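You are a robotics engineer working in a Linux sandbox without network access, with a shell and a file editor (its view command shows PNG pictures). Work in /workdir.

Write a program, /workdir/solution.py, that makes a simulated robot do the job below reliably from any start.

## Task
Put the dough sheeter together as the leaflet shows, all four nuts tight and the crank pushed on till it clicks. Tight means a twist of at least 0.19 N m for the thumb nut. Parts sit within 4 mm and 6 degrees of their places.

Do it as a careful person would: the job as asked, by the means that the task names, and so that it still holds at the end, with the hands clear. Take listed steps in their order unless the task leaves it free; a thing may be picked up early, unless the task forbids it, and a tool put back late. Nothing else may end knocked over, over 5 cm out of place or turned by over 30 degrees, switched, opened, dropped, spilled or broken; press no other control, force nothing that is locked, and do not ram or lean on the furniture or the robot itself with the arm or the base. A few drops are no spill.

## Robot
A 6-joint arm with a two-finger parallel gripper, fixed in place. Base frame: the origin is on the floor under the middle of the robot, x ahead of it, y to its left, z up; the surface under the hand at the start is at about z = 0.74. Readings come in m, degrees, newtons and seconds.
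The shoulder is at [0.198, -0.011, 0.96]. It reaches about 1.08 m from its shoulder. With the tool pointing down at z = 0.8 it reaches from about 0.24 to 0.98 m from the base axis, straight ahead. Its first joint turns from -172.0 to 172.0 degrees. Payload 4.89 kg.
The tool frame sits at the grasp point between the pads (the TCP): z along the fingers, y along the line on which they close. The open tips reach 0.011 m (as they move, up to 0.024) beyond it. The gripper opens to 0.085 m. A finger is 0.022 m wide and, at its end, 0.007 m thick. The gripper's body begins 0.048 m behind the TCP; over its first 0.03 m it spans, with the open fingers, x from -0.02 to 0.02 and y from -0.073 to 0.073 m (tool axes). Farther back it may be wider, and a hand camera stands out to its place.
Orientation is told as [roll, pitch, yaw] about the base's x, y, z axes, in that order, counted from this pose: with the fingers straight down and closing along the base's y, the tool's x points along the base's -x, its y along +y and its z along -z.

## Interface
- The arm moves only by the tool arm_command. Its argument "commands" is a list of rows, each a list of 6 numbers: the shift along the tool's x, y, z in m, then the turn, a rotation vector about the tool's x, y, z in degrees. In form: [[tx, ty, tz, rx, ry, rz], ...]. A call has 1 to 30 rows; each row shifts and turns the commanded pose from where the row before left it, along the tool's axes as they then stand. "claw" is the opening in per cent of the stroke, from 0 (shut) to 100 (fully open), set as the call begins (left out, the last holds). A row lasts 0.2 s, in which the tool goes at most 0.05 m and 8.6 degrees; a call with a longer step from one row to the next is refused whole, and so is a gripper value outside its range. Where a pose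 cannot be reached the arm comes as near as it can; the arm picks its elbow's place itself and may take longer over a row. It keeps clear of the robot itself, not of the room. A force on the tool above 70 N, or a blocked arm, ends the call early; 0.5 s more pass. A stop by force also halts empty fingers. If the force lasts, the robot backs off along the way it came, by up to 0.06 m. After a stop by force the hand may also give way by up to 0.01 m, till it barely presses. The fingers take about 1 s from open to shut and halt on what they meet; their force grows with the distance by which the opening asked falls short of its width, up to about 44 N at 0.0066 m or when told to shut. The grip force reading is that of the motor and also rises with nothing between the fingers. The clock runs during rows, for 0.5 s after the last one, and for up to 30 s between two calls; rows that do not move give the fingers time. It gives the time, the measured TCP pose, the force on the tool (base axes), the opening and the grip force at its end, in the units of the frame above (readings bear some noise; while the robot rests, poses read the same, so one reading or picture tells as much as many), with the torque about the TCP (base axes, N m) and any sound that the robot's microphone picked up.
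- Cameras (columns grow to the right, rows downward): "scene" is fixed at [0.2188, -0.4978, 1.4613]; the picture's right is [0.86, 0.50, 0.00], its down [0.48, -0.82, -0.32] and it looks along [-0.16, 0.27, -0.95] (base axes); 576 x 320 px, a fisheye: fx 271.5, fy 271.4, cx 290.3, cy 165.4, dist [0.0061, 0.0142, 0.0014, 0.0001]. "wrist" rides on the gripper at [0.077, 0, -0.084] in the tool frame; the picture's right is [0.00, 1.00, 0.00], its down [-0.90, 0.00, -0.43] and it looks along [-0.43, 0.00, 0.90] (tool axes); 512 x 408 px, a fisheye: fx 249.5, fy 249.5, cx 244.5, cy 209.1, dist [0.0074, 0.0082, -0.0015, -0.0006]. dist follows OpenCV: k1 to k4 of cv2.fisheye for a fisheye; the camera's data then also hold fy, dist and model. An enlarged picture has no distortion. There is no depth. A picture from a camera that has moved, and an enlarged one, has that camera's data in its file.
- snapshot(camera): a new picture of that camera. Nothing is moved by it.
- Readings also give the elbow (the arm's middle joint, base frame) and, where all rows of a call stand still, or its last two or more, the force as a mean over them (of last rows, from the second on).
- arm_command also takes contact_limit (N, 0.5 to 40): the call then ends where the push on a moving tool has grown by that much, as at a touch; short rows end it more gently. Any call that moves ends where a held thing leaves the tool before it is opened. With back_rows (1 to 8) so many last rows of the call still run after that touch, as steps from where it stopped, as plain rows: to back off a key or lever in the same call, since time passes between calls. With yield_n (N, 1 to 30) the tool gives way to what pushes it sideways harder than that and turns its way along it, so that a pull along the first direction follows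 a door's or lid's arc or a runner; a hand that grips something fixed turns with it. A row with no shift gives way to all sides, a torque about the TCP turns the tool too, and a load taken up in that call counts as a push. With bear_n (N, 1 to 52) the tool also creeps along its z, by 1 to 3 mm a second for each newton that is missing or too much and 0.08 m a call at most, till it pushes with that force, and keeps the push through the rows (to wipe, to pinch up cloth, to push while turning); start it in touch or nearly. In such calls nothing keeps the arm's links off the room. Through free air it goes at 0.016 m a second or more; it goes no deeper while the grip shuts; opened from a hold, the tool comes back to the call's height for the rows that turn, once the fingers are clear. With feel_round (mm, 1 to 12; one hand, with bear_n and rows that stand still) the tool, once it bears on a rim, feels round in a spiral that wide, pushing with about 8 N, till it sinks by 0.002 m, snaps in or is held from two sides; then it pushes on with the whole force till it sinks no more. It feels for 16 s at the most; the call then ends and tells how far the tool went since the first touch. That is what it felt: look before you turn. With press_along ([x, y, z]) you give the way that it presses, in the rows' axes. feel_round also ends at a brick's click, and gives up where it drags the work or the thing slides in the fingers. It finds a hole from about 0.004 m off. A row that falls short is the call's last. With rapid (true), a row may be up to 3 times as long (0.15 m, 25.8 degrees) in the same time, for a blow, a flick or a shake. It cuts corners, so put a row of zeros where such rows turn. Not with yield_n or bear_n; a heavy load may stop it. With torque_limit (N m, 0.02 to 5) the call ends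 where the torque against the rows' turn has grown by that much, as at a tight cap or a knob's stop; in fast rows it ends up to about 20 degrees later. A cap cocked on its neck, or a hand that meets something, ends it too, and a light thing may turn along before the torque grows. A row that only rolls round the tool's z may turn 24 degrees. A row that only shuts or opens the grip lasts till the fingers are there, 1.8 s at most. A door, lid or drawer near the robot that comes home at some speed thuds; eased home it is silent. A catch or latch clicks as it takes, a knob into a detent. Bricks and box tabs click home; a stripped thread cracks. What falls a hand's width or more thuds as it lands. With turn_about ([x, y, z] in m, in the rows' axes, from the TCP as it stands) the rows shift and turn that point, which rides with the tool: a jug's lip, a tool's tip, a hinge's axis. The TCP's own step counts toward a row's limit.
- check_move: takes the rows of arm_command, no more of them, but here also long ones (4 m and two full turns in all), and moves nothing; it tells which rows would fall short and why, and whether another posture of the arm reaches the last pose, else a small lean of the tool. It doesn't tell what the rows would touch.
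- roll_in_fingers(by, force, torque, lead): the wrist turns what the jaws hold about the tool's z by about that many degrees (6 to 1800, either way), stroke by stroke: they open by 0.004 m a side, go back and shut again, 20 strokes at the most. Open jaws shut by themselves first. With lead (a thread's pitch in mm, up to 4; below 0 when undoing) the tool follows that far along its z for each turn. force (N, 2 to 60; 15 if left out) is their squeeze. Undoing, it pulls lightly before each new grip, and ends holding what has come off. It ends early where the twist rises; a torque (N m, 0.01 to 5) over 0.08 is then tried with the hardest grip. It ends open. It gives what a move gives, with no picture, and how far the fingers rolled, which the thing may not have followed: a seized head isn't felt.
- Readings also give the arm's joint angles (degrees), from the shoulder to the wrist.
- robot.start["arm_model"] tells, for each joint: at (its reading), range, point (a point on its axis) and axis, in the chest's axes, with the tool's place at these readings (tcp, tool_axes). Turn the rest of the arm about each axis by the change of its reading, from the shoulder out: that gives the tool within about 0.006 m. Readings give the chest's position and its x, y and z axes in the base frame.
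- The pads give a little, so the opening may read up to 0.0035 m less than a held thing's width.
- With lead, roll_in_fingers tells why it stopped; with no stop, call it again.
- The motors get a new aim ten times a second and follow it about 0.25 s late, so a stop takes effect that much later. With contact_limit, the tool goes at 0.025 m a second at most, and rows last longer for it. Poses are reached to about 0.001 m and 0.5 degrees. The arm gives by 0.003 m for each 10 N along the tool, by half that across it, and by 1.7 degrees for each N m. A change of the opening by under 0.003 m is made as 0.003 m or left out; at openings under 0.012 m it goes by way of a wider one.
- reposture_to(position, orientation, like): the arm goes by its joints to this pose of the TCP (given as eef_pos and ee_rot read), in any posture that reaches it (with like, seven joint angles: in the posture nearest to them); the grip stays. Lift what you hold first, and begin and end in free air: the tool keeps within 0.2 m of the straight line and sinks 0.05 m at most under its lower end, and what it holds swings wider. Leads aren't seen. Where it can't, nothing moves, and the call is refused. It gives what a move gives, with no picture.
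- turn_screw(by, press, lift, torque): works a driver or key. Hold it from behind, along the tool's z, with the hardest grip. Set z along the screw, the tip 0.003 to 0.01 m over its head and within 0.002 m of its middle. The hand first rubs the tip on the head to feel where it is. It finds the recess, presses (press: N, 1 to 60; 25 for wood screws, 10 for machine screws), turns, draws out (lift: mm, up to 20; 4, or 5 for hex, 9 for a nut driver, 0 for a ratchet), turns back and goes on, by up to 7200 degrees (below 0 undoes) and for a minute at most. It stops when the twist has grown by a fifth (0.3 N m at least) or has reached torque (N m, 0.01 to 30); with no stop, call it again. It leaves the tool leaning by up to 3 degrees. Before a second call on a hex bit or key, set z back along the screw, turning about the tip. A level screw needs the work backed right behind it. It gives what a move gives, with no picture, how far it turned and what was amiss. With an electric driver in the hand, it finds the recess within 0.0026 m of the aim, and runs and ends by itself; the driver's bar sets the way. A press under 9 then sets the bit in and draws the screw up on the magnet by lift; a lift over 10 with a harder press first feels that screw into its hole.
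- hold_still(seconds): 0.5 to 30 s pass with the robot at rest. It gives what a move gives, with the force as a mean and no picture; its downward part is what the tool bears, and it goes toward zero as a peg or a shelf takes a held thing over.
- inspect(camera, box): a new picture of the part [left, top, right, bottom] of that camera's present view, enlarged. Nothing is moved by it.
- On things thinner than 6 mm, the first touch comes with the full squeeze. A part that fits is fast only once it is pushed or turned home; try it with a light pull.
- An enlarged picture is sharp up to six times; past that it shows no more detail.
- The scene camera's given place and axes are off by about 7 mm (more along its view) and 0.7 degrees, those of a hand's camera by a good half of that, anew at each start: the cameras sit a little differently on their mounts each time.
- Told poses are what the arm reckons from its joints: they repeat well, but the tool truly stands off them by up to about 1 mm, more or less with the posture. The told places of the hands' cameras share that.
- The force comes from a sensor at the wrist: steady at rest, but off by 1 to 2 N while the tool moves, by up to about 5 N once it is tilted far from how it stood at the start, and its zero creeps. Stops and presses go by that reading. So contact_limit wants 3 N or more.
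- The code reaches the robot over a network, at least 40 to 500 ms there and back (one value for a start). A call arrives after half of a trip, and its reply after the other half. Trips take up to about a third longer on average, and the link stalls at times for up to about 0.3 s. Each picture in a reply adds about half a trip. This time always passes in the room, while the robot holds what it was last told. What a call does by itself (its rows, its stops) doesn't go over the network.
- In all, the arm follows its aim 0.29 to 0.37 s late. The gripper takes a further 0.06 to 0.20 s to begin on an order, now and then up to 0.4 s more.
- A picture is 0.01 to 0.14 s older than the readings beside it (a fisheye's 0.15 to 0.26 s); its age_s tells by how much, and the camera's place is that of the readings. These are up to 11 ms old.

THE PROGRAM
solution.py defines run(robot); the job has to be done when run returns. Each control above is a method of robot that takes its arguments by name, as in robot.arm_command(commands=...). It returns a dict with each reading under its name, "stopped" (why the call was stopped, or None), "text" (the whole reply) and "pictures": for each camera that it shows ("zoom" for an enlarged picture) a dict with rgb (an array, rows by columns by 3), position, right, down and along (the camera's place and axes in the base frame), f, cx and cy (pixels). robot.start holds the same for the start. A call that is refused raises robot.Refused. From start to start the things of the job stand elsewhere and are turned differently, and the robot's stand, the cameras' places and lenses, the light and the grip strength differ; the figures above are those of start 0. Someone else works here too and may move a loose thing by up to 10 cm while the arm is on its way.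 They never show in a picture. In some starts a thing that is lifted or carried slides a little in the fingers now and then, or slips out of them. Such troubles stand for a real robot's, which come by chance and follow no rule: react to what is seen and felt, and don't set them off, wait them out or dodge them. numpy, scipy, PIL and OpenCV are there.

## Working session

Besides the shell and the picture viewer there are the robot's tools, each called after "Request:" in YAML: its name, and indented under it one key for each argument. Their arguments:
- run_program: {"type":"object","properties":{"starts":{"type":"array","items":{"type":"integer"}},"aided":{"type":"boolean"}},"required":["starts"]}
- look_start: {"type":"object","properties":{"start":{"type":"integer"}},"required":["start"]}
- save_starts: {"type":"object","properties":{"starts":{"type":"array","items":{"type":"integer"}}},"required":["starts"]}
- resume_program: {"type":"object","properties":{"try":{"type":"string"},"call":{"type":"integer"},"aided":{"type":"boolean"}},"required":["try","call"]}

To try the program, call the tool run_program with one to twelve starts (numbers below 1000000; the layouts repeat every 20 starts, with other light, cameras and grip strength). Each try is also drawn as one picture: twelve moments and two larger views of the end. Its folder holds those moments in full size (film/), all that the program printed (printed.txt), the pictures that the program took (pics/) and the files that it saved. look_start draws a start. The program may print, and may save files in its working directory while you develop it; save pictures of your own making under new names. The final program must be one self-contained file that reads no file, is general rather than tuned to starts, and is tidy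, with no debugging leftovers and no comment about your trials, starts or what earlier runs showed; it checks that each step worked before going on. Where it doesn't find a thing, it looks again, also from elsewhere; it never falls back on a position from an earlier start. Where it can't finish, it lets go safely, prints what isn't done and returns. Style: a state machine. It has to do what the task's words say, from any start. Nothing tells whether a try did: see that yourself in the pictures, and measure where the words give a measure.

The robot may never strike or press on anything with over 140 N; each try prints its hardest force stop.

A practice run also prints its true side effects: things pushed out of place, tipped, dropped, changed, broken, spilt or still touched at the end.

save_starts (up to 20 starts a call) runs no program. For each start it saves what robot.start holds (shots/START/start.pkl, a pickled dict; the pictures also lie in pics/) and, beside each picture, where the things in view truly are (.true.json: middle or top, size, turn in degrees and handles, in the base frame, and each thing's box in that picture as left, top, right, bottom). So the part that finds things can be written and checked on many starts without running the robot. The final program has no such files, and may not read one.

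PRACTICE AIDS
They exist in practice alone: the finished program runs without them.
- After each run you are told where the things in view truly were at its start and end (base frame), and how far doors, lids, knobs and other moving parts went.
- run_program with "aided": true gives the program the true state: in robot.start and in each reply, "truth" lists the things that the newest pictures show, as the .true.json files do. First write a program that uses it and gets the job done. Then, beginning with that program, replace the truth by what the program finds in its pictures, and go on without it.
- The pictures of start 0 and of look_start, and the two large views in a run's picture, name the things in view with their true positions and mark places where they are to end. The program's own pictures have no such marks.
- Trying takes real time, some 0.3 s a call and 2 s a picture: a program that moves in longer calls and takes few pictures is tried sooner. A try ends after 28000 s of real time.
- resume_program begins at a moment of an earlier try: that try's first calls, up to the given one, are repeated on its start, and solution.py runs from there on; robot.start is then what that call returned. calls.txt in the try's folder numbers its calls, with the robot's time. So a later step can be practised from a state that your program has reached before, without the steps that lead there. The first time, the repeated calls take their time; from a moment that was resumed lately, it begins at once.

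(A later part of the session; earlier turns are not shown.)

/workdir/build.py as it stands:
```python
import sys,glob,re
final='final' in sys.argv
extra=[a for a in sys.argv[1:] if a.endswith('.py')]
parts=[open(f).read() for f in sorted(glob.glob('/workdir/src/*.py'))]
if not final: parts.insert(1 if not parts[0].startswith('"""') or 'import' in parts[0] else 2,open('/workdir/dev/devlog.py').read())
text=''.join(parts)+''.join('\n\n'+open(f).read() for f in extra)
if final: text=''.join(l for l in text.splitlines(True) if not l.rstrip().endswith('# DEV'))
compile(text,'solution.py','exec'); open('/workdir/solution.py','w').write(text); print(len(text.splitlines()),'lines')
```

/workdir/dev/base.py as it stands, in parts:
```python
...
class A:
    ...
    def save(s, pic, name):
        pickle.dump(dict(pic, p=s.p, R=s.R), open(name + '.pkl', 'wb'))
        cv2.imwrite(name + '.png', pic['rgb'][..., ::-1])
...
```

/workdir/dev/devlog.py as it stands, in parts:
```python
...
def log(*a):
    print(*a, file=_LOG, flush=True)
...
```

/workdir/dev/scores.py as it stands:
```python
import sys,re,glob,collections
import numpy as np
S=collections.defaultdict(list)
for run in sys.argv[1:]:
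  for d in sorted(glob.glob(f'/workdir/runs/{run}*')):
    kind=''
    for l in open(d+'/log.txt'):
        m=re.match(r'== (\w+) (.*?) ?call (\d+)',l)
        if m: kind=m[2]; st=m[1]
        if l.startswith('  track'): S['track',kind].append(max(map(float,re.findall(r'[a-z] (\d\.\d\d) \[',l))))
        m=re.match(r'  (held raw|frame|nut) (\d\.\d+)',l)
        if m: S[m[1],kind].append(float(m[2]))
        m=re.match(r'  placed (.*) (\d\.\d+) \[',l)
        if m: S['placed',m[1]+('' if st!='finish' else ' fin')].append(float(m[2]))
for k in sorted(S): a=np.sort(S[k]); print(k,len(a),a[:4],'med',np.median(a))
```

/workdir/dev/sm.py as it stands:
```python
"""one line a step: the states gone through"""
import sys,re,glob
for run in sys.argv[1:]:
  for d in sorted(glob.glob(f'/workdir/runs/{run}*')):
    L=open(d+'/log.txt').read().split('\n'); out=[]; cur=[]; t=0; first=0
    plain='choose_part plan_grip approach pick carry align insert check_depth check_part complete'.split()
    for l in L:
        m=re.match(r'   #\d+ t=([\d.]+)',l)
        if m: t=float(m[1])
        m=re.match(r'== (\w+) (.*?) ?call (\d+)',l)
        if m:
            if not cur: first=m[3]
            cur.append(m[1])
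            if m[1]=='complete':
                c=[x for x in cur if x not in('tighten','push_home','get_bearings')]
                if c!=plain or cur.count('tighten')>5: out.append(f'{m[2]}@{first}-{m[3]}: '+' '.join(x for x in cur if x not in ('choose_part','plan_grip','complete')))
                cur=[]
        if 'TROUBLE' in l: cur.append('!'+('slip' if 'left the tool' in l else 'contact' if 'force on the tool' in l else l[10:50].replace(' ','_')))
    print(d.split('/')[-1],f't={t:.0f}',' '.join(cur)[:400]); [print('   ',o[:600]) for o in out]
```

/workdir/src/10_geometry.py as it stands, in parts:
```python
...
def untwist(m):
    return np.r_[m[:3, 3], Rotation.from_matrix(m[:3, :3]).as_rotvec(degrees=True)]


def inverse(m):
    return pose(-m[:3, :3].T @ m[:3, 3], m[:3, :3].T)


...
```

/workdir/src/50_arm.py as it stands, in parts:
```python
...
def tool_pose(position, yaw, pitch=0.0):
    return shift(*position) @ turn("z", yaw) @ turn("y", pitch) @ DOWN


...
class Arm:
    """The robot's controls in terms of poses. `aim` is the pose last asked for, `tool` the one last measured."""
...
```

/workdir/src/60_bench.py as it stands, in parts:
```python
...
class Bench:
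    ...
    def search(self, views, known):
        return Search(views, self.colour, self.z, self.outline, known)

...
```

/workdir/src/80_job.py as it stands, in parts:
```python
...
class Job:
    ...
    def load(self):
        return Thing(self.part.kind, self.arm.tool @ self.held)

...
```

```bash
cd /workdir && python3 dev/sm.py 024 | cut -c1-330; python3 dev/scores.py 024 | awk '{print}' | cut -c1-100
```

```text
024_start20 t=1715 finish
    tall block@120-143: approach approach pick carry align insert check_depth check_part
    white dough table@347-481: approach pick carry align insert check_depth feel_round check_depth check_part look_around !the_white_dough_table_was_not_found recover look_around approach pick carry align insert check_depth back_out align insert check_depth check_part
024_start21 t=1427 finish
    clamp bar@160-208: approach pick set_down look_again approach pick carry align insert check_depth check_part
024_start23 t=1411 finish
    short block@0-85: get_bearings approach look_around approach pick carry align insert check_depth check_part
    clamp bar@186-237: approach pick carry !slip recover look_around approach pick carry align insert check_depth check_part
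024_start24 t=1301 finish
    thumb nut@202-240: approach pick carry align insert check_depth feel_round check_depth tighten tighten tighten tighten check_part
024_start26 t=1412 finish
    clamp bar@161-207: approach look_around approach pick carry align insert check_depth check_part
    clamp bar@207-246: look_around approach pick carry align insert check_depth check_part
024_start27 t=1360 finish
    thumb nut@201-268: approach pick !the_thumb_nut_was_not_gripped recover look_around approach pick carry align insert check_depth tighten tighten tighten tighten check_part
024_start29 t=1398 finish
024_start30 t=1342 finish
    clamp bar@180-226: approach look_around approach pick carry align insert check_depth check_part
024_start32 t=1618 choose_part plan_grip approach !the_arm_fell_short_of_a_pose recover look_around plan_grip approach !the_arm_fell_short_of_a_pose recover look_around plan_grip approach !the_arm_fell_short_of_a_pose recover look_around plan_grip approach plan_grip approach !the_arm_fell_short_of_a_pose recover look_around plan
    white dough table@338-362: approach pick carry align insert check_depth feel_round check_depth check_part
024_start35 t=1320 finish
    green dough table@364-388: approach pick carry align insert check_depth feel_round check_depth check_part
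024_start37 t=1503 finish
    short block@0-91: get_bearings approach pick !the_short_block_was_not_gripped recover look_around approach pick carry align insert check_depth check_part
    thumb nut@266-304: approach pick carry align insert check_depth feel_round check_depth tighten tighten tighten tighten check_part
    thumb nut@338-377: approach pick carry align insert check_depth feel_round check_depth tighten tighten tighten tighten check_part
    white dough table@377-401: approach pick carry align insert check_depth feel_round check_depth check_part
024_start39 t=1400 finish
    tall block@101-147: approach look_around approach pick carry align insert check_depth check_part
    white dough table@365-389: approach pick carry align insert check_depth feel_round check_depth check_part
('frame', '') 11 [0.51 0.56 0.56 0.58] med 0.59
('frame', 'blue roller') 12 [0.79 0.81 0.81 0.82] med 0.835
('frame', 'clamp bar') 24 [0.64 0.65 0.67 0.68] med 0.775
('frame', 'crank') 11 [0.47 0.58 0.58 0.59] med 0.6
('frame', 'finger guard') 11 [0.69 0.7  0.73 0.75] med 0.77
('frame', 'green dough table') 12 [0.64 0.68 0.71 0.73] med 0.745
('frame', 'short block') 24 [0.71 0.71 0.72 0.72] med 0.765
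('frame', 'tall block') 24 [0.74 0.74 0.74 0.75] med 0.785
('frame', 'thumb nut') 48 [0.65 0.66 0.69 0.7 ] med 0.8
('frame', 'white dough table') 14 [0.52 0.54 0.55 0.57] med 0.605
('frame', 'white roller') 12 [0.75 0.81 0.82 0.82] med 0.825
('held raw', 'blue roller') 12 [0.62 0.62 0.65 0.65] med 0.695
('held raw', 'clamp bar') 25 [0.77 0.77 0.78 0.78] med 0.81
('held raw', 'crank') 11 [0.72 0.73 0.73 0.74] med 0.75
('held raw', 'finger guard') 11 [0.67 0.69 0.7  0.72] med 0.72
('held raw', 'green dough table') 13 [0.74 0.74 0.76 0.79] med 0.83
('held raw', 'short block') 24 [0.79 0.79 0.8  0.8 ] med 0.815
('held raw', 'tall block') 24 [0.7  0.74 0.75 0.76] med 0.79
('held raw', 'thumb nut') 51 [0.62 0.64 0.65 0.65] med 0.68
('held raw', 'white dough table') 19 [0.67 0.69 0.69 0.69] med 0.72
('held raw', 'white roller') 12 [0.55 0.56 0.58 0.6 ] med 0.62
('nut', 'thumb nut') 190 [0.55 0.55 0.55 0.55] med 0.62
('placed', 'blue roller') 12 [0.62 0.64 0.64 0.65] med 0.745
('placed', 'clamp bar') 24 [0.9  0.9  0.9  0.92] med 0.935
('placed', 'crank') 11 [0.62 0.67 0.68 0.69] med 0.7
('placed', 'finger guard') 11 [0.67 0.73 0.74 0.76] med 0.78
('placed', 'finger guard fin') 11 [0.56 0.67 0.78 0.8 ] med 0.8
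('placed', 'green dough table') 12 [0.78 0.8  0.81 0.82] med 0.835
('placed', 'green dough table fin') 11 [0.78 0.81 0.83 0.83] med 0.87
('placed', 'short block') 24 [0.79 0.84 0.85 0.9 ] med 0.96
('placed', 'tall block') 24 [0.91 0.92 0.92 0.92] med 0.945
('placed', 'thumb nut') 48 [0.7  0.72 0.72 0.72] med 0.75
('placed', 'white dough table') 13 [0.73 0.73 0.75 0.76] med 0.79
('placed', 'white dough table fin') 11 [0.67 0.73 0.74 0.74] med 0.76
('placed', 'white roller') 12 [0.66 0.69 0.69 0.71] med 0.735
('track', 'blue roller') 24 [0.7  0.71 0.71 0.72] med 0.75
('track', 'clamp bar') 56 [0.   0.01 0.82 0.86] med 0.93
('track', 'crank') 22 [0.65 0.68 0.69 0.7 ] med 0.73
('track', 'finger guard') 32 [0.74 0.76 0.76 0.77] med 0.88
('track', 'green dough table') 24 [0.74 0.75 0.76 0.76] med 0.805
('track', 'short block') 52 [0.   0.87 0.89 0.89] med 0.94
('track', 'tall block') 51 [0.   0.86 0.87 0.87] med 0.92
('track', 'thumb nut') 98 [0.67 0.68 0.68 0.68] med 0.71
('track', 'white dough table') 26 [0.65 0.65 0.68 0.68] med 0.75
('track', 'white roller') 24 [0.7  0.7  0.73 0.73] med 0.76
```

```bash
cd /workdir && n=$(grep -n "TROUBLE" runs/024_start32/log.txt | head -1 | cut -d: -f1); sed -n "$((n-14)),$((n+12))p" runs/024_start32/log.txt | cut -c1-220; grep -A3 "finger guard" runs/024_start32/log.txt | head -5; python3 -c "
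import pickle
st=pickle.load(open('shots/12/start.pkl','rb')); print(st['arm_model']); print(st['chest position'], st['joint angles'], st['eef_pos'])"
```

```text
== complete green dough table call 382
== choose_part finger guard call 382
== plan_grip finger guard call 382
  grip 8.0 0.031000000000000003 7.8
== approach finger guard call 382
  cmd 13 [ -11.86 -452.73   -1.36    0.44   -0.06   82.09] {'claw': 36.47058823529412}
   #383 t=1300.7 [-0.0117, -0.5207, 0.9423] [-0.1, 0.0, -127.6] F [0.3, 0.6, -0.1] M [-0.09, 0.03, 0.0] w 0.0308 0.0 q6 15.1
  off [ 0.84 -0.75  0.44  0.1   0.    0.05]
   #384 t=1301.9 [-0.0113, -0.5206, 0.9423] [0.0, 0.0, -127.6] F [0.0, 0.5, -0.3] M [-0.08, -0.02, 0.01] w 0.0308 0.1 q6 15.0 mean force: [0.22, 0.55, -0.14]
  #385 picture 103
  track finger guard 0.89 [0.02 0.14 0.25 0.   0. 
  cmd 5 [ -0.28   0.4  117.7   -0.03  -0.    -0.11] {}
   #386 t=1303.5 [-0.011, -0.5217, 0.8747] [0.0, 0.0, -127.6] F [0.2, 1.2, 0.4] M [-0.19, 0.01, 0.02] w 0.0308 0.1 q6 15.1 out of reach, approached as far as the arm can: row 3 (row 3: the arm would meet the robot's body
  off [  0.5    0.27 -49.79   0.     0.     0.15]
  TROUBLE the arm fell short of a pose
== recover finger guard call 386
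   #387 t=1304.7 [-0.011, -0.5214, 0.8749] [0.0, 0.0, -127.6] F [0.2, 1.2, 0.4] M [-0.17, -0.01, 0.03] w 0.0308 0.1 q6 15.1 mean force: [0.1, 0.91, 0.31]
  cmd 6 [  0.   0. -30.   0.   0.   0.] {}
   #388 t=1306.7 [-0.0113, -0.5218, 0.9042] [0.0, 0.0, -127.6] F [-0.6, 0.3, -0.4] M [-0.06, -0.1, 0.01] w 0.0308 0.0 q6 15.1
  off [-0.5   0.01  0.7   0.    0.    0.  ]
== look_around finger guard call 388
  cmd 4 [  0.     0.   -38.05   0.     0.     0.  ] {}
   #389 t=1308.3 [-0.0114, -0.5216, 0.9423] [0.0, 0.0, -127.6] F [0.3, 0.4, -0.6] M [-0.08, 0.02, -0.01] w 0.0308 0.1 q6 15.1
  off [-0.25 -0.2   0.44  0.    0.    0.  ]
  cmd 3 [0. 0. 0. 0. 0. 0.] {'claw': 99.99999999999999}
   #390 t=1310.9 [-0.0114, -0.5216, 0.9424] [0.0, 0.0, -127.6] F [0.2, 0.3, -0.7] M [-0.06, 0.01, -0.01] w 0.0852 0.0 q6 15.1 mean force: [0.18, 0.33, -0.52]
  cmd 10 [  69.87   43.94 -117.8     0.      0.     57.7 ] {}
  guess finger guard 0.83 0.8 (-11.6 -521.8 740.4 | 52.5 tilt 0.0)
  guess green dough table 0.92 0.84 (693.5 -187.5 740.4 | -37.7 tilt 0.0)
  guess white dough table 0.91 0.84 (247.0 -691.9 740.4 | -79.1 tilt 0.0)
  guess crank 0.79 0.67 (274.3 -251.3 751.4 | -130.4 tilt 0.0)
--
{'at': [-57.21, -11.02, 0.0, 108.29, 97.39, 90.02, -57.17], 'range': [[-170.0, 170.0], [-95.0, 112.0], [0.0, 0.0], [2.0, 164.0], [-66.0, 273.0], [-170.0, 170.0], [-175.0, 175.0]], 'point': [[0.06, 0.0, 0.0], [0.176, 0.0747, 0.0], [0.176, 0.0747, 0.0], [0.0219, 0.0721, 0.4172], [0.2325, -0.2548, 0.3675], [0.3393, -0.186, 0.3675], [0.3935, -0.2703, 0.2677]], 'axis': [[0.0, 0.0, 1.0], [0.8407, 0.5416, 0.0], [0.0, 0.0, 0.0], [0.8407, 0.5416, 0.0], [-0.8407, -0.5416, 0.0], [-0.5416, 0.8407, -0.002], [0.0008, -0.0019, -1.0]], 'slides': [False, False, False, False, False, False, False], 'tcp': [0.3936, -0.2706, 0.1257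], 'tool_axes': [[-1.0, 0.0006, -0.0008], [0.0006, 1.0, -0.0019], [0.0008, -0.0019, -1.0]]}
[-0.0001, 0.0001, 0.9598] [-57.2, -11.0, 0.0, 108.3, 97.4, 90.0, -57.2] [0.3937, -0.2705, 1.0857]
```

```bash
cd /workdir && grep "out of reach" runs/024_start32/log.txt | sed 's/F \[[^]]*\] M \[[^]]*\]//' | cut -c1-420; grep -l "robot's body" runs/0*/log.txt; python3 -c "
from PIL import Image
import glob
fs=sorted(glob.glob('runs/024_start32/film/*')); print(fs)
ims=[Image.open(fs[i]).convert('RGB') for i in (0,9,10,11)]
W=Image.new('RGB',(1280,800))
for i,im in enumerate(ims): W.paste(im,((i%2)*640,(i//2)*400))
W.save('pics/m.png')"
```

```text
   #386 t=1303.5 [-0.011, -0.5217, 0.8747] [0.0, 0.0, -127.6]  w 0.0308 0.1 q6 15.1 out of reach, approached as far as the arm can: row 3 (row 3: the arm would meet the robot's body; short by 0.006 m and 0.0 degrees)
   #394 t=1318.4 [-0.0057, -0.4626, 1.0602] [-0.1, -0.2, -104.0]  w 0.0852 0.0 q6 -10.7 out of reach, approached as far as the arm can: row 12 (row 12: the arm would meet the robot's body; short by 0.004 m and 3.0 degrees)
   #397 t=1321.0 [-0.0064, -0.4641, 1.0602] [-0.1, -0.2, -102.4]  w 0.0852 0.0 q6 -12.3 out of reach, approached as far as the arm can: row 2 (row 2: the arm would meet the robot's body; short by 0.007 m and 7.0 degrees)
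   #400 t=1323.8 [-0.0064, -0.4641, 1.0602] [-0.1, -0.2, -101.9]  w 0.0852 0.1 q6 -12.8 out of reach, approached as far as the arm can: row 1 (row 1: the arm would meet the robot's body; short by 0.003 m and 3.0 degrees)
   #403 t=1326.2 [-0.0064, -0.4641, 1.0602] [-0.1, -0.2, -101.9]  w 0.0852 0.0 q6 -12.8 out of reach, approached as far as the arm can: row 1 (row 1: the arm would meet the robot's body; short by 0.008 m and 3.0 degrees)
   #412 t=1339.5 [-0.0116, -0.5229, 0.876] [0.2, -0.2, -127.4]  w 0.0316 0.0 q6 14.9 out of reach, approached as far as the arm can: row 3 (row 3: the arm would meet the robot's body; short by 0.006 m and 0.0 degrees)
   #420 t=1354.9 [0.0251, -0.4512, 1.0609] [-0.1, -0.2, -120.0]  w 0.0852 0.0 q6 8.4 out of reach, approached as far as the arm can: row 15 (row 15: the arm would meet the robot's body; short by 0.004 m and 3.0 degrees)
   #423 t=1358.3 [-0.0077, -0.4687, 1.06] [0.4, -0.2, -88.6]  w 0.0852 0.1 q6 -26.3 out of reach, approached as far as the arm can: row 6 (row 6: the arm would meet the robot's body; short by 0.009 m and 7.0 degrees)
   #426 t=1361.1 [-0.0076, -0.4687, 1.0601] [0.4, -0.2, -88.7]  w 0.0852 0.1 q6 -26.2 out of reach, approached as far as the arm can: row 1 (row 1: the arm would meet the robot's body; short by 0.005 m and 4.0 degrees)
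   #438 t=1379.0 [-0.0116, -0.5223, 0.8752] [0.2, -0.1, -127.1]  w 0.0308 0.1 q6 14.5 out of reach, approached as far as the arm can: row 3 (row 3: the arm would meet the robot's body; short by 0.006 m and 0.0 degrees)
   #446 t=1394.1 [0.0046, -0.4579, 1.0608] [0.3, 0.2, -111.5]  w 0.0852 0.1 q6 -2.4 out of reach, approached as far as the arm can: row 13 (row 13: the arm would meet the robot's body; short by 0.004 m and 3.0 degrees)
   #449 t=1397.1 [-0.0115, -0.4743, 1.0602] [0.1, -0.1, -89.1]  w 0.0852 0.0 q6 -25.8 out of reach, approached as far as the arm can: row 4 (row 4: the arm would meet the robot's body; short by 0.003 m and 3.0 degrees)
   #452 t=1399.9 [-0.0115, -0.4743, 1.0603] [0.1, -0.1, -89.2]  w 0.0852 0.1 q6 -25.7 out of reach, approached as far as the arm can: row 1 (row 1: the arm would meet the robot's body; short by 0.004 m and 4.0 degrees)
   #455 t=1402.3 [-0.0115, -0.4743, 1.0603] [0.1, -0.1, -89.2]  w 0.0852 0.0 q6 -25.7 out of reach, approached as far as the arm can: row 1 (row 1: the arm would meet the robot's body; short by 0.012 m and 0.0 degrees)
   #461 t=1413.5 [-0.0101, -0.5194, 0.9479] [4.8, -0.6, -134.4]  w 0.0312 0.1 q6 19.9 out of reach, approached as far as the arm can: row 11 (row 11: the arm would meet the robot's body; short by 0.004 m and 4.0 degrees)
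   #467 t=1419.2 [-0.0112, -0.5226, 0.8763] [0.0, 0.4, -127.6]  w 0.0312 0.1 q6 15.1 out of reach, approached as far as the arm can: row 3 (row 3: the arm would meet the robot's body; short by 0.007 m and 0.0 degrees)
   #478 t=1439.0 [-0.0089, -0.4699, 1.0606] [0.2, 0.1, -86.4]  w 0.0852 0.0 q6 -28.4 out of reach, approached as far as the arm can: row 7 (row 7: the arm would meet the robot's body; short by 0.008 m and 6.0 degrees)
   #481 t=1441.8 [-0.0088, -0.4699, 1.0607] [0.1, 0.0, -86.5]  w 0.0852 0.1 q6 -28.3 out of reach, approached as far as the arm can: row 1 (row 1: the arm would meet the robot's body; short by 0.005 m and 3.0 degrees)
   #493 t=1460.7 [-0.0113, -0.5218, 0.8748] [0.0, -0.1, -127.8]  w 0.0308 0.0 q6 15.3 out of reach, approached as far as the arm can: row 3 (row 3: the arm would meet the robot's body; short by 0.006 m and 0.0 degrees)
   #501 t=1476.4 [0.0177, -0.4544, 1.0609] [0.2, -0.2, -118.4]  w 0.0852 0.1 q6 5.9 out of reach, approached as far as the arm can: row 15 (row 15: the arm would meet the robot's body; short by 0.009 m and 7.0 degrees)
   #504 t=1479.5 [-0.0094, -0.4716, 1.0602] [0.3, 0.1, -89.4]  w 0.0852 0.0 q6 -25.4 out of reach, approached as far as the arm can: row 5 (row 5: the arm would meet the robot's body; short by 0.004 m and 4.0 degrees)
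   #507 t=1482.4 [-0.0094, -0.4715, 1.0603] [0.3, 0.1, -89.5]  w 0.0852 0.0 q6 -25.3 out of reach, approached as far as the arm can: row 1 (row 1: the arm would meet the robot's body; short by 0.004 m and 4.0 degrees)
   #519 t=1500.2 [-0.0117, -0.5224, 0.8754] [0.1, -0.2, -127.5]  w 0.0308 0.0 q6 14.9 out of reach, approached as far as the arm can: row 3 (row 3: the arm would meet the robot's body; short by 0.006 m and 0.0 degrees)
   #527 t=1515.0 [-0.0007, -0.4602, 1.0602] [0.4, -0.1, -108.2]  w 0.0852 0.1 q6 -6.3 out of reach, approached as far as the arm can: row 13 (row 13: the arm would meet the robot's body; short by 0.009 m and 7.0 degrees)
   #530 t=1517.8 [-0.0088, -0.4696, 1.0602] [0.4, 0.0, -94.9]  w 0.0852 0.2 q6 -20.0 out of reach, approached as far as the arm can: row 3 (row 3: the arm would meet the robot's body; short by 0.006 m and 6.0 degrees)
   #533 t=1520.7 [-0.0089, -0.4696, 1.0603] [0.4, 0.0, -94.9]  w 0.0852 0.1 q6 -20.0 out of reach, approached as far as the arm can: row 1 (row 1: the arm would meet the robot's body; short by 0.004 m and 4.0 degrees)
   #536 t=1523.1 [-0.0089, -0.4696, 1.0603] [0.4, 0.0, -94.9]  w 0.0852 0.0 q6 -20.0 out of reach, approached as far as the arm can: row 1 (row 1: the arm would meet the robot's body; short by 0.013 m and 2.0 degrees)
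   #545 t=1536.8 [-0.0112, -0.5223, 0.8757] [0.0, -0.2, -127.1]  w 0.0312 0.1 q6 14.6 out of reach, approached as far as the arm can: row 3 (row 3: the arm would meet the robot's body; short by 0.006 m and 0.0 degrees)
   #556 t=1556.1 [-0.0073, -0.4663, 1.0606] [0.4, 0.1, -85.8]  w 0.0848 0.1 q6 -29.0 out of reach, approached as far as the arm can: row 6 (row 6: the arm would meet the robot's body; short by 0.008 m and 6.0 degrees)
   #559 t=1558.9 [-0.0072, -0.4662, 1.0607] [0.4, 0.1, -85.9]  w 0.0848 0.0 q6 -29.0 out of reach, approached as far as the arm can: row 1 (row 1: the arm would meet the robot's body; short by 0.005 m and 3.0 degrees)
   #571 t=1577.3 [-0.0108, -0.5223, 0.876] [0.2, 0.1, -127.7]  w 0.0312 0.2 q6 15.1 out of reach, approached as far as the arm can: row 3 (row 3: the arm would meet the robot's body; short by 0.006 m and 0.0 degrees)
   #579 t=1592.4 [0.0098, -0.4563, 1.0609] [0.1, -0.2, -115.3]  w 0.0848 0.0 q6 2.0 out of reach, approached as far as the arm can: row 14 (row 14: the arm would meet the robot's body; short by 0.008 m and 6.0 degrees)
   #582 t=1595.6 [-0.0102, -0.4721, 1.0601] [0.1, 0.2, -90.9]  w 0.0848 0.0 q6 -23.9 out of reach, approached as far as the arm can: row 5 (row 5: the arm would meet the robot's body; short by 0.008 m and 8.0 degrees)
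   #585 t=1598.4 [-0.0102, -0.4721, 1.0602] [0.1, 0.2, -90.5]  w 0.0848 0.0 q6 -24.3 out of reach, approached as far as the arm can: row 1 (row 1: the arm would meet the robot's body; short by 0.004 m and 3.0 degrees)
   #588 t=1601.4 [-0.0043, -0.4583, 0.9928] [0.0, -0.1, -96.8]  w 0.0848 0.0 q6 -18.0 out of reach, approached as far as the arm can: row 4 (row 4: the arm would meet the robot's body; short by 0.009 m and 1.0 degrees)
   #597 t=1615.7 [-0.0113, -0.5223, 0.8746] [0.1, 0.0, -127.5]  w 0.0312 0.0 q6 15.0 out of reach, approached as far as the arm can: row 3 (row 3: the arm would meet the robot's body; short by 0.005 m and 0.0 degrees)
runs/021_start13/log.txt
runs/022_start14/log.txt
runs/024_start32/log.txt
['runs/024_start32/film/00_0s.png', 'runs/024_start32/film/01_36s.png', 'runs/024_start32/film/02_79s.png', 'runs/024_start32/film/03_129s.png', 'runs/024_start32/film/04_184s.png', 'runs/024_start32/film/05_228s.png', 'runs/024_start32/film/06_322s.png', 'runs/024_start32/film/07_399s.png', 'runs/024_start32/film/08_809s.png', 'runs/024_start32/film/09_1254s.png', 'runs/024_start32/film/10_1389s.png', 'runs/024_start32/film/11_1618s.png']
```

View /workdir/runs/024_start32/film.png

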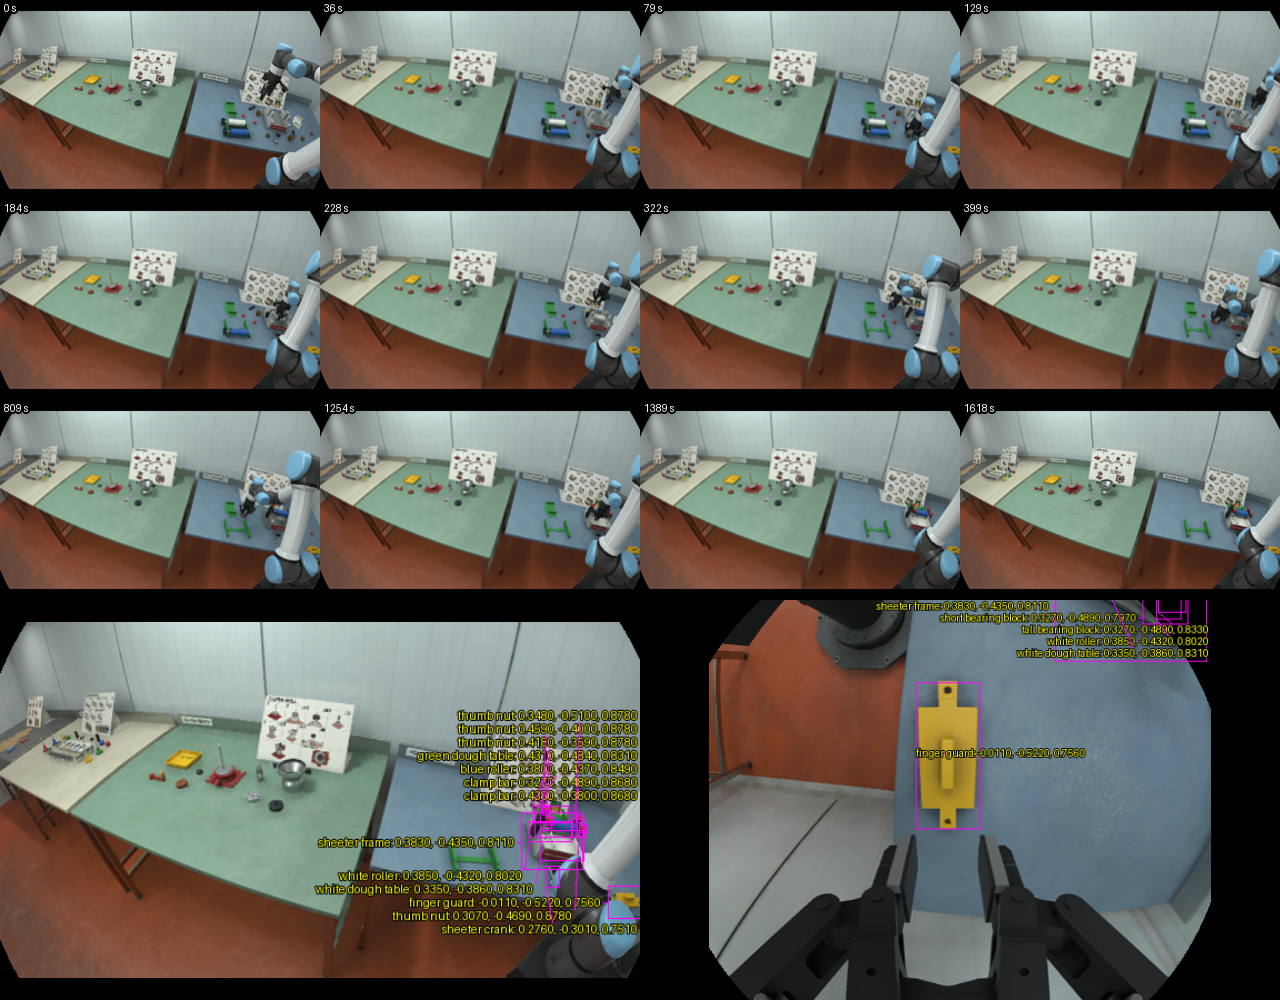

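```bash
cd /workdir && python3 - <<'E'
import pickle,numpy as np
np.set_printoptions(precision=3,suppress=True)
for s in range(20):
    st=pickle.load(open(f'shots/{s}/start.pkl','rb')); p=st['pictures']['scene']
    print(s,np.array(p['position']),np.array(p['along']),st['eef_pos'],st['arm_model']['point'][0],st['chest position'])
E
grep "robot's body" runs/021_start13/log.txt runs/022_start14/log.txt | sed 's/F \[[^]]*\] M \[[^]]*\]//' | cut -c1-260 | head -8; grep -h "out of reach" runs/02[124]*/log.txt | grep -v "robot's body" | sed 's/F \[[^]]*\] M \[[^]]*\]//' | cut -c1-260 | head
```

```text
0 [ 0.219 -0.498  1.461] [-0.159  0.272 -0.949] [0.1601, -0.435, 1.0309] [0.06, 0.0, 0.0] [-0.0002, 0.0001, 0.9601]
1 [ 0.399 -0.652  1.46 ] [-0.17  -0.211 -0.963] [0.2244, -0.5479, 1.1095] [0.06, 0.0, 0.0] [-0.0, 0.0, 0.9601]
2 [ 0.222 -0.652  1.461] [ 0.282 -0.24  -0.929] [0.4995, -0.2353, 1.085] [0.06, 0.0, 0.0] [0.0001, 0.0001, 0.9601]
3 [ 0.398 -0.646  1.462] [-0.273  0.492 -0.827] [0.2302, -0.5684, 1.0367] [0.06, 0.0, 0.0] [0.0001, -0.0001, 0.96]
4 [ 0.057 -0.648  1.306] [ 0.884  0.202 -0.421] [0.0551, -0.5333, 1.0396] [0.06, 0.0, 0.0] [0.0, -0.0, 0.9601]
5 [ 0.4   -0.501  1.46 ] [ 0.017 -0.12  -0.993] [0.2147, -0.5096, 1.1141] [0.06, 0.0, 0.0] [0.0001, 0.0, 0.96]
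6 [ 0.049 -0.647  1.301] [-0.168  0.306 -0.937] [0.0489, -0.5584, 1.0098] [0.06, 0.0, 0.0] [0.0, 0.0, 0.9599]
7 [ 0.402 -0.648  1.301] [ 0.276  0.263 -0.924] [0.207, -0.4721, 1.0113] [0.06, 0.0, 0.0] [-0.0, -0.0, 0.96]
8 [ 0.224 -0.497  1.302] [ 0.457  0.4   -0.794] [0.6228, -0.1567, 1.0192] [0.06, 0.0, 0.0] [-0.0, -0.0, 0.9602]
9 [ 0.4  -0.65  1.3 ] [-0.014  0.033 -0.999] [0.2666, -0.5355, 1.1003] [0.06, 0.0, 0.0] [-0.0, 0.0002, 0.9599]
10 [ 0.404 -0.497  1.302] [ 0.434  0.393 -0.81 ] [0.5566, -0.0698, 1.074] [0.06, 0.0, 0.0] [0.0001, 0.0002, 0.96]
11 [ 0.051 -0.651  1.301] [ 0.134 -0.075 -0.988] [0.3147, -0.4488, 1.0955] [0.06, 0.0, 0.0] [0.0, 0.0001, 0.96]
12 [ 0.052 -0.504  1.302] [ 0.242 -0.501 -0.831] [0.3937, -0.2705, 1.0857] [0.06, 0.0, 0.0] [-0.0001, 0.0001, 0.9598]
13 [0.395 0.495 1.465] [-0.628 -0.596 -0.5  ] [0.2848, -0.5079, 1.0393] [0.06, 0.0, 0.0] [0.0, -0.0, 0.96]
14 [ 0.049 -0.501  1.301] [-0.077 -0.18  -0.981] [0.4454, -0.4278, 1.1097] [0.06, 0.0, 0.0] [0.0001, 0.0, 0.9602]
15 [0.226 0.649 1.464] [ 0.745 -0.177 -0.643] [0.56, 0.0268, 1.0186] [0.06, 0.0, 0.0] [-0.0001, 0.0001, 0.9601]
16 [0.226 0.498 1.464] [ 0.756 -0.274 -0.595] [0.5605, 0.0052, 1.1042] [0.06, 0.0, 0.0] [0.0001, -0.0001, 0.96]
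17 [ 0.399 -0.648  1.301] [-0.115  0.212 -0.971] [0.6125, -0.0999, 1.0713] [0.06, 0.0, 0.0] [-0.0, -0.0001, 0.9601]
18 [0.226 0.498 1.463] [ 0.734 -0.242 -0.634] [0.6302, -0.0082, 1.0581] [0.06, 0.0, 0.0] [0.0001, 0.0, 0.96]
19 [ 0.403 -0.651  1.302] [ 0.388 -0.126 -0.913] [0.2268, -0.5676, 1.0914] [0.06, 0.0, 0.0] [0.0002, -0.0001, 0.9599]
runs/021_start13/log.txt:   #388 t=1186.8 [0.0654, -0.419, 0.9485] [-0.3, 0.0, -34.3]  w 0.0851 0.2 q6 -73.6 out of reach, approached as far as the arm can: row 9 (row 9: the arm would meet the robot's body; short by 0.003 m and 4.0 degrees)
runs/022_start14/log.txt:   #472 t=1016.1 [-0.0298, -0.5195, 0.949] [-0.3, 0.0, -129.2]  w 0.0851 0.1 q6 14.8 out of reach, approached as far as the arm can: row 13 (row 13: the arm would meet the robot's body; short by 0.006 m and 7.0 degrees)
runs/022_start14/log.txt:   #475 t=1018.2 [-0.0297, -0.5195, 0.949] [-0.3, 0.0, -129.3]  w 0.0851 0.3 q6 14.9 out of reach, approached as far as the arm can: row 1 (row 1: the arm would meet the robot's body; short by 0.002 m and 4.0 degrees)
runs/022_start14/log.txt:   #623 t=1261.2 [-0.0293, -0.5229, 0.9482] [-0.1, 0.1, -128.1]  w 0.0851 0.0 q6 13.7 out of reach, approached as far as the arm can: row 13 (row 13: the arm would meet the robot's body; short by 0.006 m and 7.0 degrees)
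runs/022_start14/log.txt:   #626 t=1263.3 [-0.0292, -0.523, 0.9482] [-0.1, 0.1, -128.1]  w 0.0851 0.1 q6 13.8 out of reach, approached as far as the arm can: row 1 (row 1: the arm would meet the robot's body; short by 0.002 m and 4.0 degrees)
runs/022_start14/log.txt:   #845 t=1619.5 [-0.0288, -0.5142, 0.949] [0.0, -0.4, -121.4]  w 0.0851 0.1 q6 6.8 out of reach, approached as far as the arm can: row 14 (row 14: the arm would meet the robot's body; short by 0.006 m and 7.0 degrees)
runs/022_start14/log.txt:   #848 t=1621.6 [-0.0288, -0.5142, 0.949] [0.0, -0.3, -120.9]  w 0.0851 0.1 q6 6.3 out of reach, approached as far as the arm can: row 1 (row 1: the arm would meet the robot's body; short by 0.002 m and 3.0 degrees)
```

```bash
cd /workdir && cat > dev/x4.py <<'E'
def run(robot):
    arm=Arm(robot); L=arm.links
    p=robot.start['pictures']['scene']; log('cam',p['position'],p['along'], robot.start.keys())
    first=True
    for z in (0.76,0.88,1.0,1.13):
      for r in (0.32,0.38,0.45,0.52,0.6,0.7,0.8):
        goals=[tool_pose((0.06+r*math.cos(math.radians(b)),r*math.sin(math.radians(b)),z),b) for b in range(-60,-148,-3)]
        rows=[untwist(inverse(a)@b).tolist() for a,b in zip([arm.tool]+goals,goals)]
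        rep=robot.check_move(commands=rows)
        if first: log(rep); first=False
        log(z,r,rep['text'].replace('\n',' | ')[:330])
E
python3 build.py dev/x4.py
```

```text
1997 lines
```

Request:
run_program:
  starts: [32,13,0]

```text
start 32: the program ran to its end; ended at 4 s after 28 calls; force stops 0; side effects: none; picture: runs/025_start32/film.png
truly, at the start (base frame, m): sheeter frame middle [0.383, -0.435, 0.811], turned -135.0 degrees; short bearing block middle [0.339, -0.248, 0.752], turned -156.0 degrees; tall bearing block middle [0.521, -0.36, 0.763], turned -50.0 degrees; clamp bar middle [0.6, -0.383, 0.751], turned -2.0 degrees; short bearing block middle [0.117, -0.528, 0.752], turned 100.0 degrees; tall bearing block middle [0.201, -0.401, 0.763], turned -32.0 degrees; clamp bar middle [0.201, -0.49, 0.751], turned -153.0 degrees; white roller middle [0.55, -0.094, 0.771], turned -35.0 degrees; blue roller middle [0.478, -0.051, 0.771], turned -35.0 degrees; green dough table middle [0.692, -0.192, 0.753], turned -38.0 degrees; white dough table middle [0.243, -0.694, 0.753], turned -79.0 degrees; thumb nut middle [0.578, -0.228, 0.749], turned 19.0 degrees; thumb nut middle [0.479, -0.258, 0.749], turned 92.0 degrees; thumb nut middle [0.404, -0.605, 0.749], turned 74.0 degrees; thumb nut middle [0.07, -0.695, 0.749], turned -124.0 degrees; sheeter crank middle [0.276, -0.301, 0.751], turned -41.0 degrees
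truly, at the end (base frame, m): sheeter frame middle [0.383, -0.435, 0.811], turned -135.0 degrees; short bearing block middle [0.339, -0.248, 0.752], turned -156.0 degrees; tall bearing block middle [0.521, -0.36, 0.763], turned -50.0 degrees; clamp bar middle [0.6, -0.383, 0.751], turned -2.0 degrees; short bearing block middle [0.117, -0.528, 0.752], turned 100.0 degrees; tall bearing block middle [0.201, -0.401, 0.763], turned -32.0 degrees; clamp bar middle [0.201, -0.49, 0.751], turned -153.0 degrees; white roller middle [0.55, -0.094, 0.771], turned -35.0 degrees; blue roller middle [0.478, -0.051, 0.771], turned -35.0 degrees; green dough table middle [0.692, -0.192, 0.753], turned -38.0 degrees; white dough table middle [0.243, -0.694, 0.753], turned -79.0 degrees; thumb nut middle [0.578, -0.228, 0.749], turned 19.0 degrees; thumb nut middle [0.479, -0.258, 0.749], turned 92.0 degrees; thumb nut middle [0.404, -0.605, 0.749], turned 74.0 degrees; thumb nut middle [0.07, -0.695, 0.749], turned -124.0 degrees; sheeter crank middle [0.276, -0.301, 0.751], turned -41.0 degrees

start 13: the program ran to its end; ended at 10 s after 28 calls; force stops 0; side effects: none; picture: runs/025_start13/film.png
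truly, at the start (base frame, m): sheeter frame middle [0.474, -0.382, 0.811], turned -136.0 degrees; short bearing block middle [0.323, -0.295, 0.752], turned 111.0 degrees; tall bearing block middle [0.546, -0.254, 0.763], turned 19.0 degrees; clamp bar middle [0.648, -0.428, 0.751], turned -179.0 degrees; short bearing block middle [0.275, -0.359, 0.752], turned -110.0 degrees; tall bearing block middle [0.545, -0.511, 0.763], turned -114.0 degrees; clamp bar middle [0.449, -0.634, 0.751], turned 142.0 degrees; white roller middle [0.705, -0.029, 0.771], turned -28.0 degrees; blue roller middle [0.627, 0.003, 0.771], turned -28.0 degrees; green dough table middle [0.824, -0.177, 0.753], turned -134.0 degrees; white dough table middle [0.226, -0.551, 0.753], turned 44.0 degrees; finger guard middle [0.171, -0.442, 0.756], turned -127.0 degrees; thumb nut middle [0.472, -0.19, 0.749], turned -65.0 degrees; thumb nut middle [0.678, -0.303, 0.749], turned -142.0 degrees; thumb nut middle [0.312, -0.45, 0.749], turned 70.0 degrees; thumb nut middle [0.342, -0.591, 0.749], turned 180.0 degrees
truly, at the end (base frame, m): sheeter frame middle [0.474, -0.382, 0.811], turned -136.0 degrees; short bearing block middle [0.323, -0.295, 0.752], turned 111.0 degrees; tall bearing block middle [0.546, -0.254, 0.763], turned 19.0 degrees; clamp bar middle [0.648, -0.428, 0.751], turned -179.0 degrees; short bearing block middle [0.275, -0.359, 0.752], turned -110.0 degrees; tall bearing block middle [0.545, -0.511, 0.763], turned -114.0 degrees; clamp bar middle [0.449, -0.634, 0.751], turned 142.0 degrees; white roller middle [0.705, -0.029, 0.771], turned -28.0 degrees; blue roller middle [0.627, 0.003, 0.771], turned -28.0 degrees; green dough table middle [0.824, -0.177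, 0.753], turned -134.0 degrees; white dough table middle [0.226, -0.551, 0.753], turned 44.0 degrees; finger guard middle [0.171, -0.442, 0.756], turned -127.0 degrees; thumb nut middle [0.472, -0.19, 0.749], turned -65.0 degrees; thumb nut middle [0.678, -0.303, 0.749], turned -142.0 degrees; thumb nut middle [0.312, -0.45, 0.749], turned 70.0 degrees; thumb nut middle [0.342, -0.591, 0.749], turned 180.0 degrees

start 0: the program ran to its end; ended at 4 s after 28 calls; force stops 0; side effects: none; picture: runs/025_start0/film.png
truly, at the start (base frame, m): sheeter frame middle [0.435, -0.435, 0.811], turned -135.0 degrees; short bearing block middle [0.428, -0.219, 0.752], turned -39.0 degrees; tall bearing block middle [0.493, -0.039, 0.763], turned -130.0 degrees; clamp bar middle [0.74, -0.402, 0.751], turned 49.0 degrees; short bearing block middle [0.24, -0.409, 0.752], turned -55.0 degrees; tall bearing block middle [0.291, -0.813, 0.763], turned 27.0 degrees; clamp bar middle [0.375, -0.247, 0.751], turned 63.0 degrees; white roller middle [0.59, -0.154, 0.771], turned -49.0 degrees; blue roller middle [0.53, -0.095, 0.771], turned -49.0 degrees; green dough table middle [0.671, -0.22, 0.753], turned 39.0 degrees; white dough table middle [0.278, -0.607, 0.753], turned -141.0 degrees; finger guard middle [0.072, -0.566, 0.756], turned 55.0 degrees; thumb nut middle [0.581, -0.326, 0.749], turned -2.0 degrees; thumb nut middle [0.693, -0.34, 0.749], turned -17.0 degrees; thumb nut middle [0.518, -0.555, 0.749], turned -140.0 degrees; thumb nut middle [0.263, -0.471, 0.749], turned 44.0 degrees
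truly, at the end (base frame, m): sheeter frame middle [0.435, -0.435, 0.811], turned -135.0 degrees; short bearing block middle [0.428, -0.219, 0.752], turned -39.0 degrees; tall bearing block middle [0.493, -0.039, 0.763], turned -130.0 degrees; clamp bar middle [0.74, -0.402, 0.751], turned 49.0 degrees; short bearing block middle [0.24, -0.409, 0.752], turned -55.0 degrees; tall bearing block middle [0.291, -0.813, 0.763], turned 27.0 degrees; clamp bar middle [0.375, -0.247, 0.751], turned 63.0 degrees; white roller middle [0.59, -0.154, 0.771], turned -49.0 degrees; blue roller middle [0.53, -0.095, 0.771], turned -49.0 degrees; green dough table middle [0.671, -0.22, 0.753], turned 39.0 degrees; white dough table middle [0.278, -0.607, 0.753], turned -141.0 degrees; finger guard middle [0.072, -0.566, 0.756], turned 55.0 degrees; thumb nut middle [0.581, -0.326, 0.749], turned -2.0 degrees; thumb nut middle [0.693, -0.34, 0.749], turned -17.0 degrees; thumb nut middle [0.518, -0.555, 0.749], turned -140.0 degrees; thumb nut middle [0.263, -0.471, 0.749], turned 44.0 degrees
```

```bash
cd /workdir && head -5 runs/025_start32/log.txt | cut -c1-1500; for s in 32 13 0; do echo "== $s"; grep "^cam" runs/025_start$s/log.txt | cut -c1-80; grep "^[01]\.[0-9]* 0\." runs/025_start$s/log.txt | python3 -c "
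import sys,re
for l in sys.stdin:
    m=re.search(r'row (\d+)[^|]*?: ([a-z \x27]+)',l)
    print(l[:9], (f'b={-60-3*(int(m[1])-1)} '+m[2][:28]) if m else l[9:50].strip(), end=' | ')
    if ' 0.8 ' in l[:10]: print()
"; done
```

```text
   #0 t=0.0 [0.4559, -0.1116, 1.0574] [0.1, 0.0, 0.1] F [0.0, 0.0, 0.0] M [0.0, 0.0, 0.0] w 0.0852 0.0 q6 -34.8
cam [0.23 0.65 1.46] [ 0.69 -0.34 -0.64] dict_keys(['stopped', 'text', 'time_s', 'eef_pos', 'ee_rot', 'wrist_force', 'moment', 'width', 'grasp_force', 'joint angles', 'elbow', 'chest position', 'chest axes', 'pictures', 'arm_model'])
{'stopped': None, 'text': "would fall short: row 9, 10, 11, 12, 13, 14, 15, 16, 17, 18, 19, 20, 21, 22, 23, 24, 25, 26, 27, 28, 29, 30 (row 9: the arm would meet the robot's body; short by 0.005 m and 1.0 degrees; no clear posture reaches the last pose from here)", 'would fall short': "row 9, 10, 11, 12, 13, 14, 15, 16, 17, 18, 19, 20, 21, 22, 23, 24, 25, 26, 27, 28, 29, 30 (row 9: the arm would meet the robot's body; short by 0.005 m and 1.0 degrees; no clear posture reaches the last pose from here)", 'pictures': {}}
0.76 0.32 would fall short: row 9, 10, 11, 12, 13, 14, 15, 16, 17, 18, 19, 20, 21, 22, 23, 24, 25, 26, 27, 28, 29, 30 (row 9: the arm would meet the robot's body; short by 0.005 m and 1.0 degrees; no clear posture reaches the last pose from here)
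0.76 0.38 would fall short: row 10, 11, 12, 13, 14, 15, 16, 17, 18, 19, 20, 21, 22, 23, 24, 25, 26, 27, 28, 29, 30 (row 10: the arm would meet the robot's body; short by 0.005 m and 1.0 degrees; no clear posture reaches the last pose from here)
== 32
cam [0.23 0.65 1.46] [ 0.69 -0.34 -0.64] dict_keys(['stopped', 'text', 'time_s',
0.76 0.32 b=-84 the arm would meet the robot | 0.76 0.38 b=-87 the arm would meet the robot | 0.76 0.45 b=-93 the arm would meet the robot | 0.76 0.52 b=-96 the arm would meet the robot | 0.76 0.6  b=-102 the arm would meet the robot | 0.76 0.7  b=-111 the arm would meet the robot | 0.76 0.8  b=-141 the arm would meet the robot | 
0.88 0.32 b=-87 the arm would meet the robot | 0.88 0.38 b=-87 the arm would meet the robot | 0.88 0.45 b=-99 the arm would meet the robot | 0.88 0.52 b=-102 the arm would meet the robot | 0.88 0.6  b=-99 the arm would meet the robot | 0.88 0.7  b=-105 the arm would meet the robot | 0.88 0.8  b=-117 the arm would meet the robot | 
1.0 0.32  b=-87 the arm would meet the robot | 1.0 0.38  b=-87 the arm would meet the robot | 1.0 0.45  b=-96 the arm would meet the robot | 1.0 0.52  b=-102 the arm would meet the robot | 1.0 0.6 w b=-99 the arm would meet the robot | 1.0 0.7 w b=-102 the arm would meet the robot | 1.0 0.8 w b=-111 the arm would meet the robot | 
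1.13 0.32 b=-87 the arm would meet the robot | 1.13 0.38 b=-87 the arm would meet the robot | 1.13 0.45 b=-96 the arm would meet the robot | 1.13 0.52 b=-102 the arm would meet the robot | 1.13 0.6  b=-102 the arm would meet the robot | 1.13 0.7  b=-102 the arm would meet the robot | 1.13 0.8  b=-117 the arm would meet the robot | 
== 13
cam [0.39 0.5  1.46] [-0.63 -0.6  -0.5 ] dict_keys(['stopped', 'text', 'time_s',
0.76 0.32 b=-84 the arm would meet the robot | 0.76 0.38 b=-87 the arm would meet the robot | 0.76 0.45 b=-93 the arm would meet the robot | 0.76 0.52 b=-96 the arm would meet the robot | 0.76 0.6  b=-102 the arm would meet the robot | 0.76 0.7  b=-111 the arm would meet the robot | 0.76 0.8  b=-141 the arm would meet the robot | 
0.88 0.32 b=-87 the arm would meet the robot | 0.88 0.38 b=-87 the arm would meet the robot | 0.88 0.45 b=-99 the arm would meet the robot | 0.88 0.52 b=-102 the arm would meet the robot | 0.88 0.6  b=-99 the arm would meet the robot | 0.88 0.7  b=-105 the arm would meet the robot | 0.88 0.8  b=-117 the arm would meet the robot | 
1.0 0.32  b=-87 the arm would meet the robot | 1.0 0.38  b=-87 the arm would meet the robot | 1.0 0.45  b=-96 the arm would meet the robot | 1.0 0.52  b=-102 the arm would meet the robot | 1.0 0.6 w b=-99 the arm would meet the robot | 1.0 0.7 w b=-102 the arm would meet the robot | 1.0 0.8 w b=-111 the arm would meet the robot | 
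1.13 0.32 b=-87 the arm would meet the robot | 1.13 0.38 b=-87 the arm would meet the robot | 1.13 0.45 b=-96 the arm would meet the robot | 1.13 0.52 b=-102 the arm would meet the robot | 1.13 0.6  b=-102 the arm would meet the robot | 1.13 0.7  b=-102 the arm would meet the robot | 1.13 0.8  b=-117 the arm would meet the robot | 
== 0
cam [ 0.22 -0.5   1.46] [-0.16  0.27 -0.95] dict_keys(['stopped', 'text', 'time_
0.76 0.32 b=-84 the arm would meet the robot | 0.76 0.38 b=-87 the arm would meet the robot | 0.76 0.45 b=-93 the arm would meet the robot | 0.76 0.52 b=-96 the arm would meet the robot | 0.76 0.6  b=-102 the arm would meet the robot | 0.76 0.7  b=-111 the arm would meet the robot | 0.76 0.8  b=-141 the arm would meet the robot | 
0.88 0.32 b=-87 the arm would meet the robot | 0.88 0.38 b=-87 the arm would meet the robot | 0.88 0.45 b=-99 the arm would meet the robot | 0.88 0.52 b=-102 the arm would meet the robot | 0.88 0.6  b=-99 the arm would meet the robot | 0.88 0.7  b=-105 the arm would meet the robot | 0.88 0.8  b=-117 the arm would meet the robot | 
1.0 0.32  b=-87 the arm would meet the robot | 1.0 0.38  b=-87 the arm would meet the robot | 1.0 0.45  b=-96 the arm would meet the robot | 1.0 0.52  b=-102 the arm would meet the robot | 1.0 0.6 w b=-99 the arm would meet the robot | 1.0 0.7 w b=-102 the arm would meet the robot | 1.0 0.8 w b=-111 the arm would meet the robot | 
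1.13 0.32 b=-87 the arm would meet the robot | 1.13 0.38 b=-87 the arm would meet the robot | 1.13 0.45 b=-96 the arm would meet the robot | 1.13 0.52 b=-102 the arm would meet the robot | 1.13 0.6  b=-102 the arm would meet the robot | 1.13 0.7  b=-102 the arm would meet the robot | 1.13 0.8  b=-117 the arm would meet the robot | 
```

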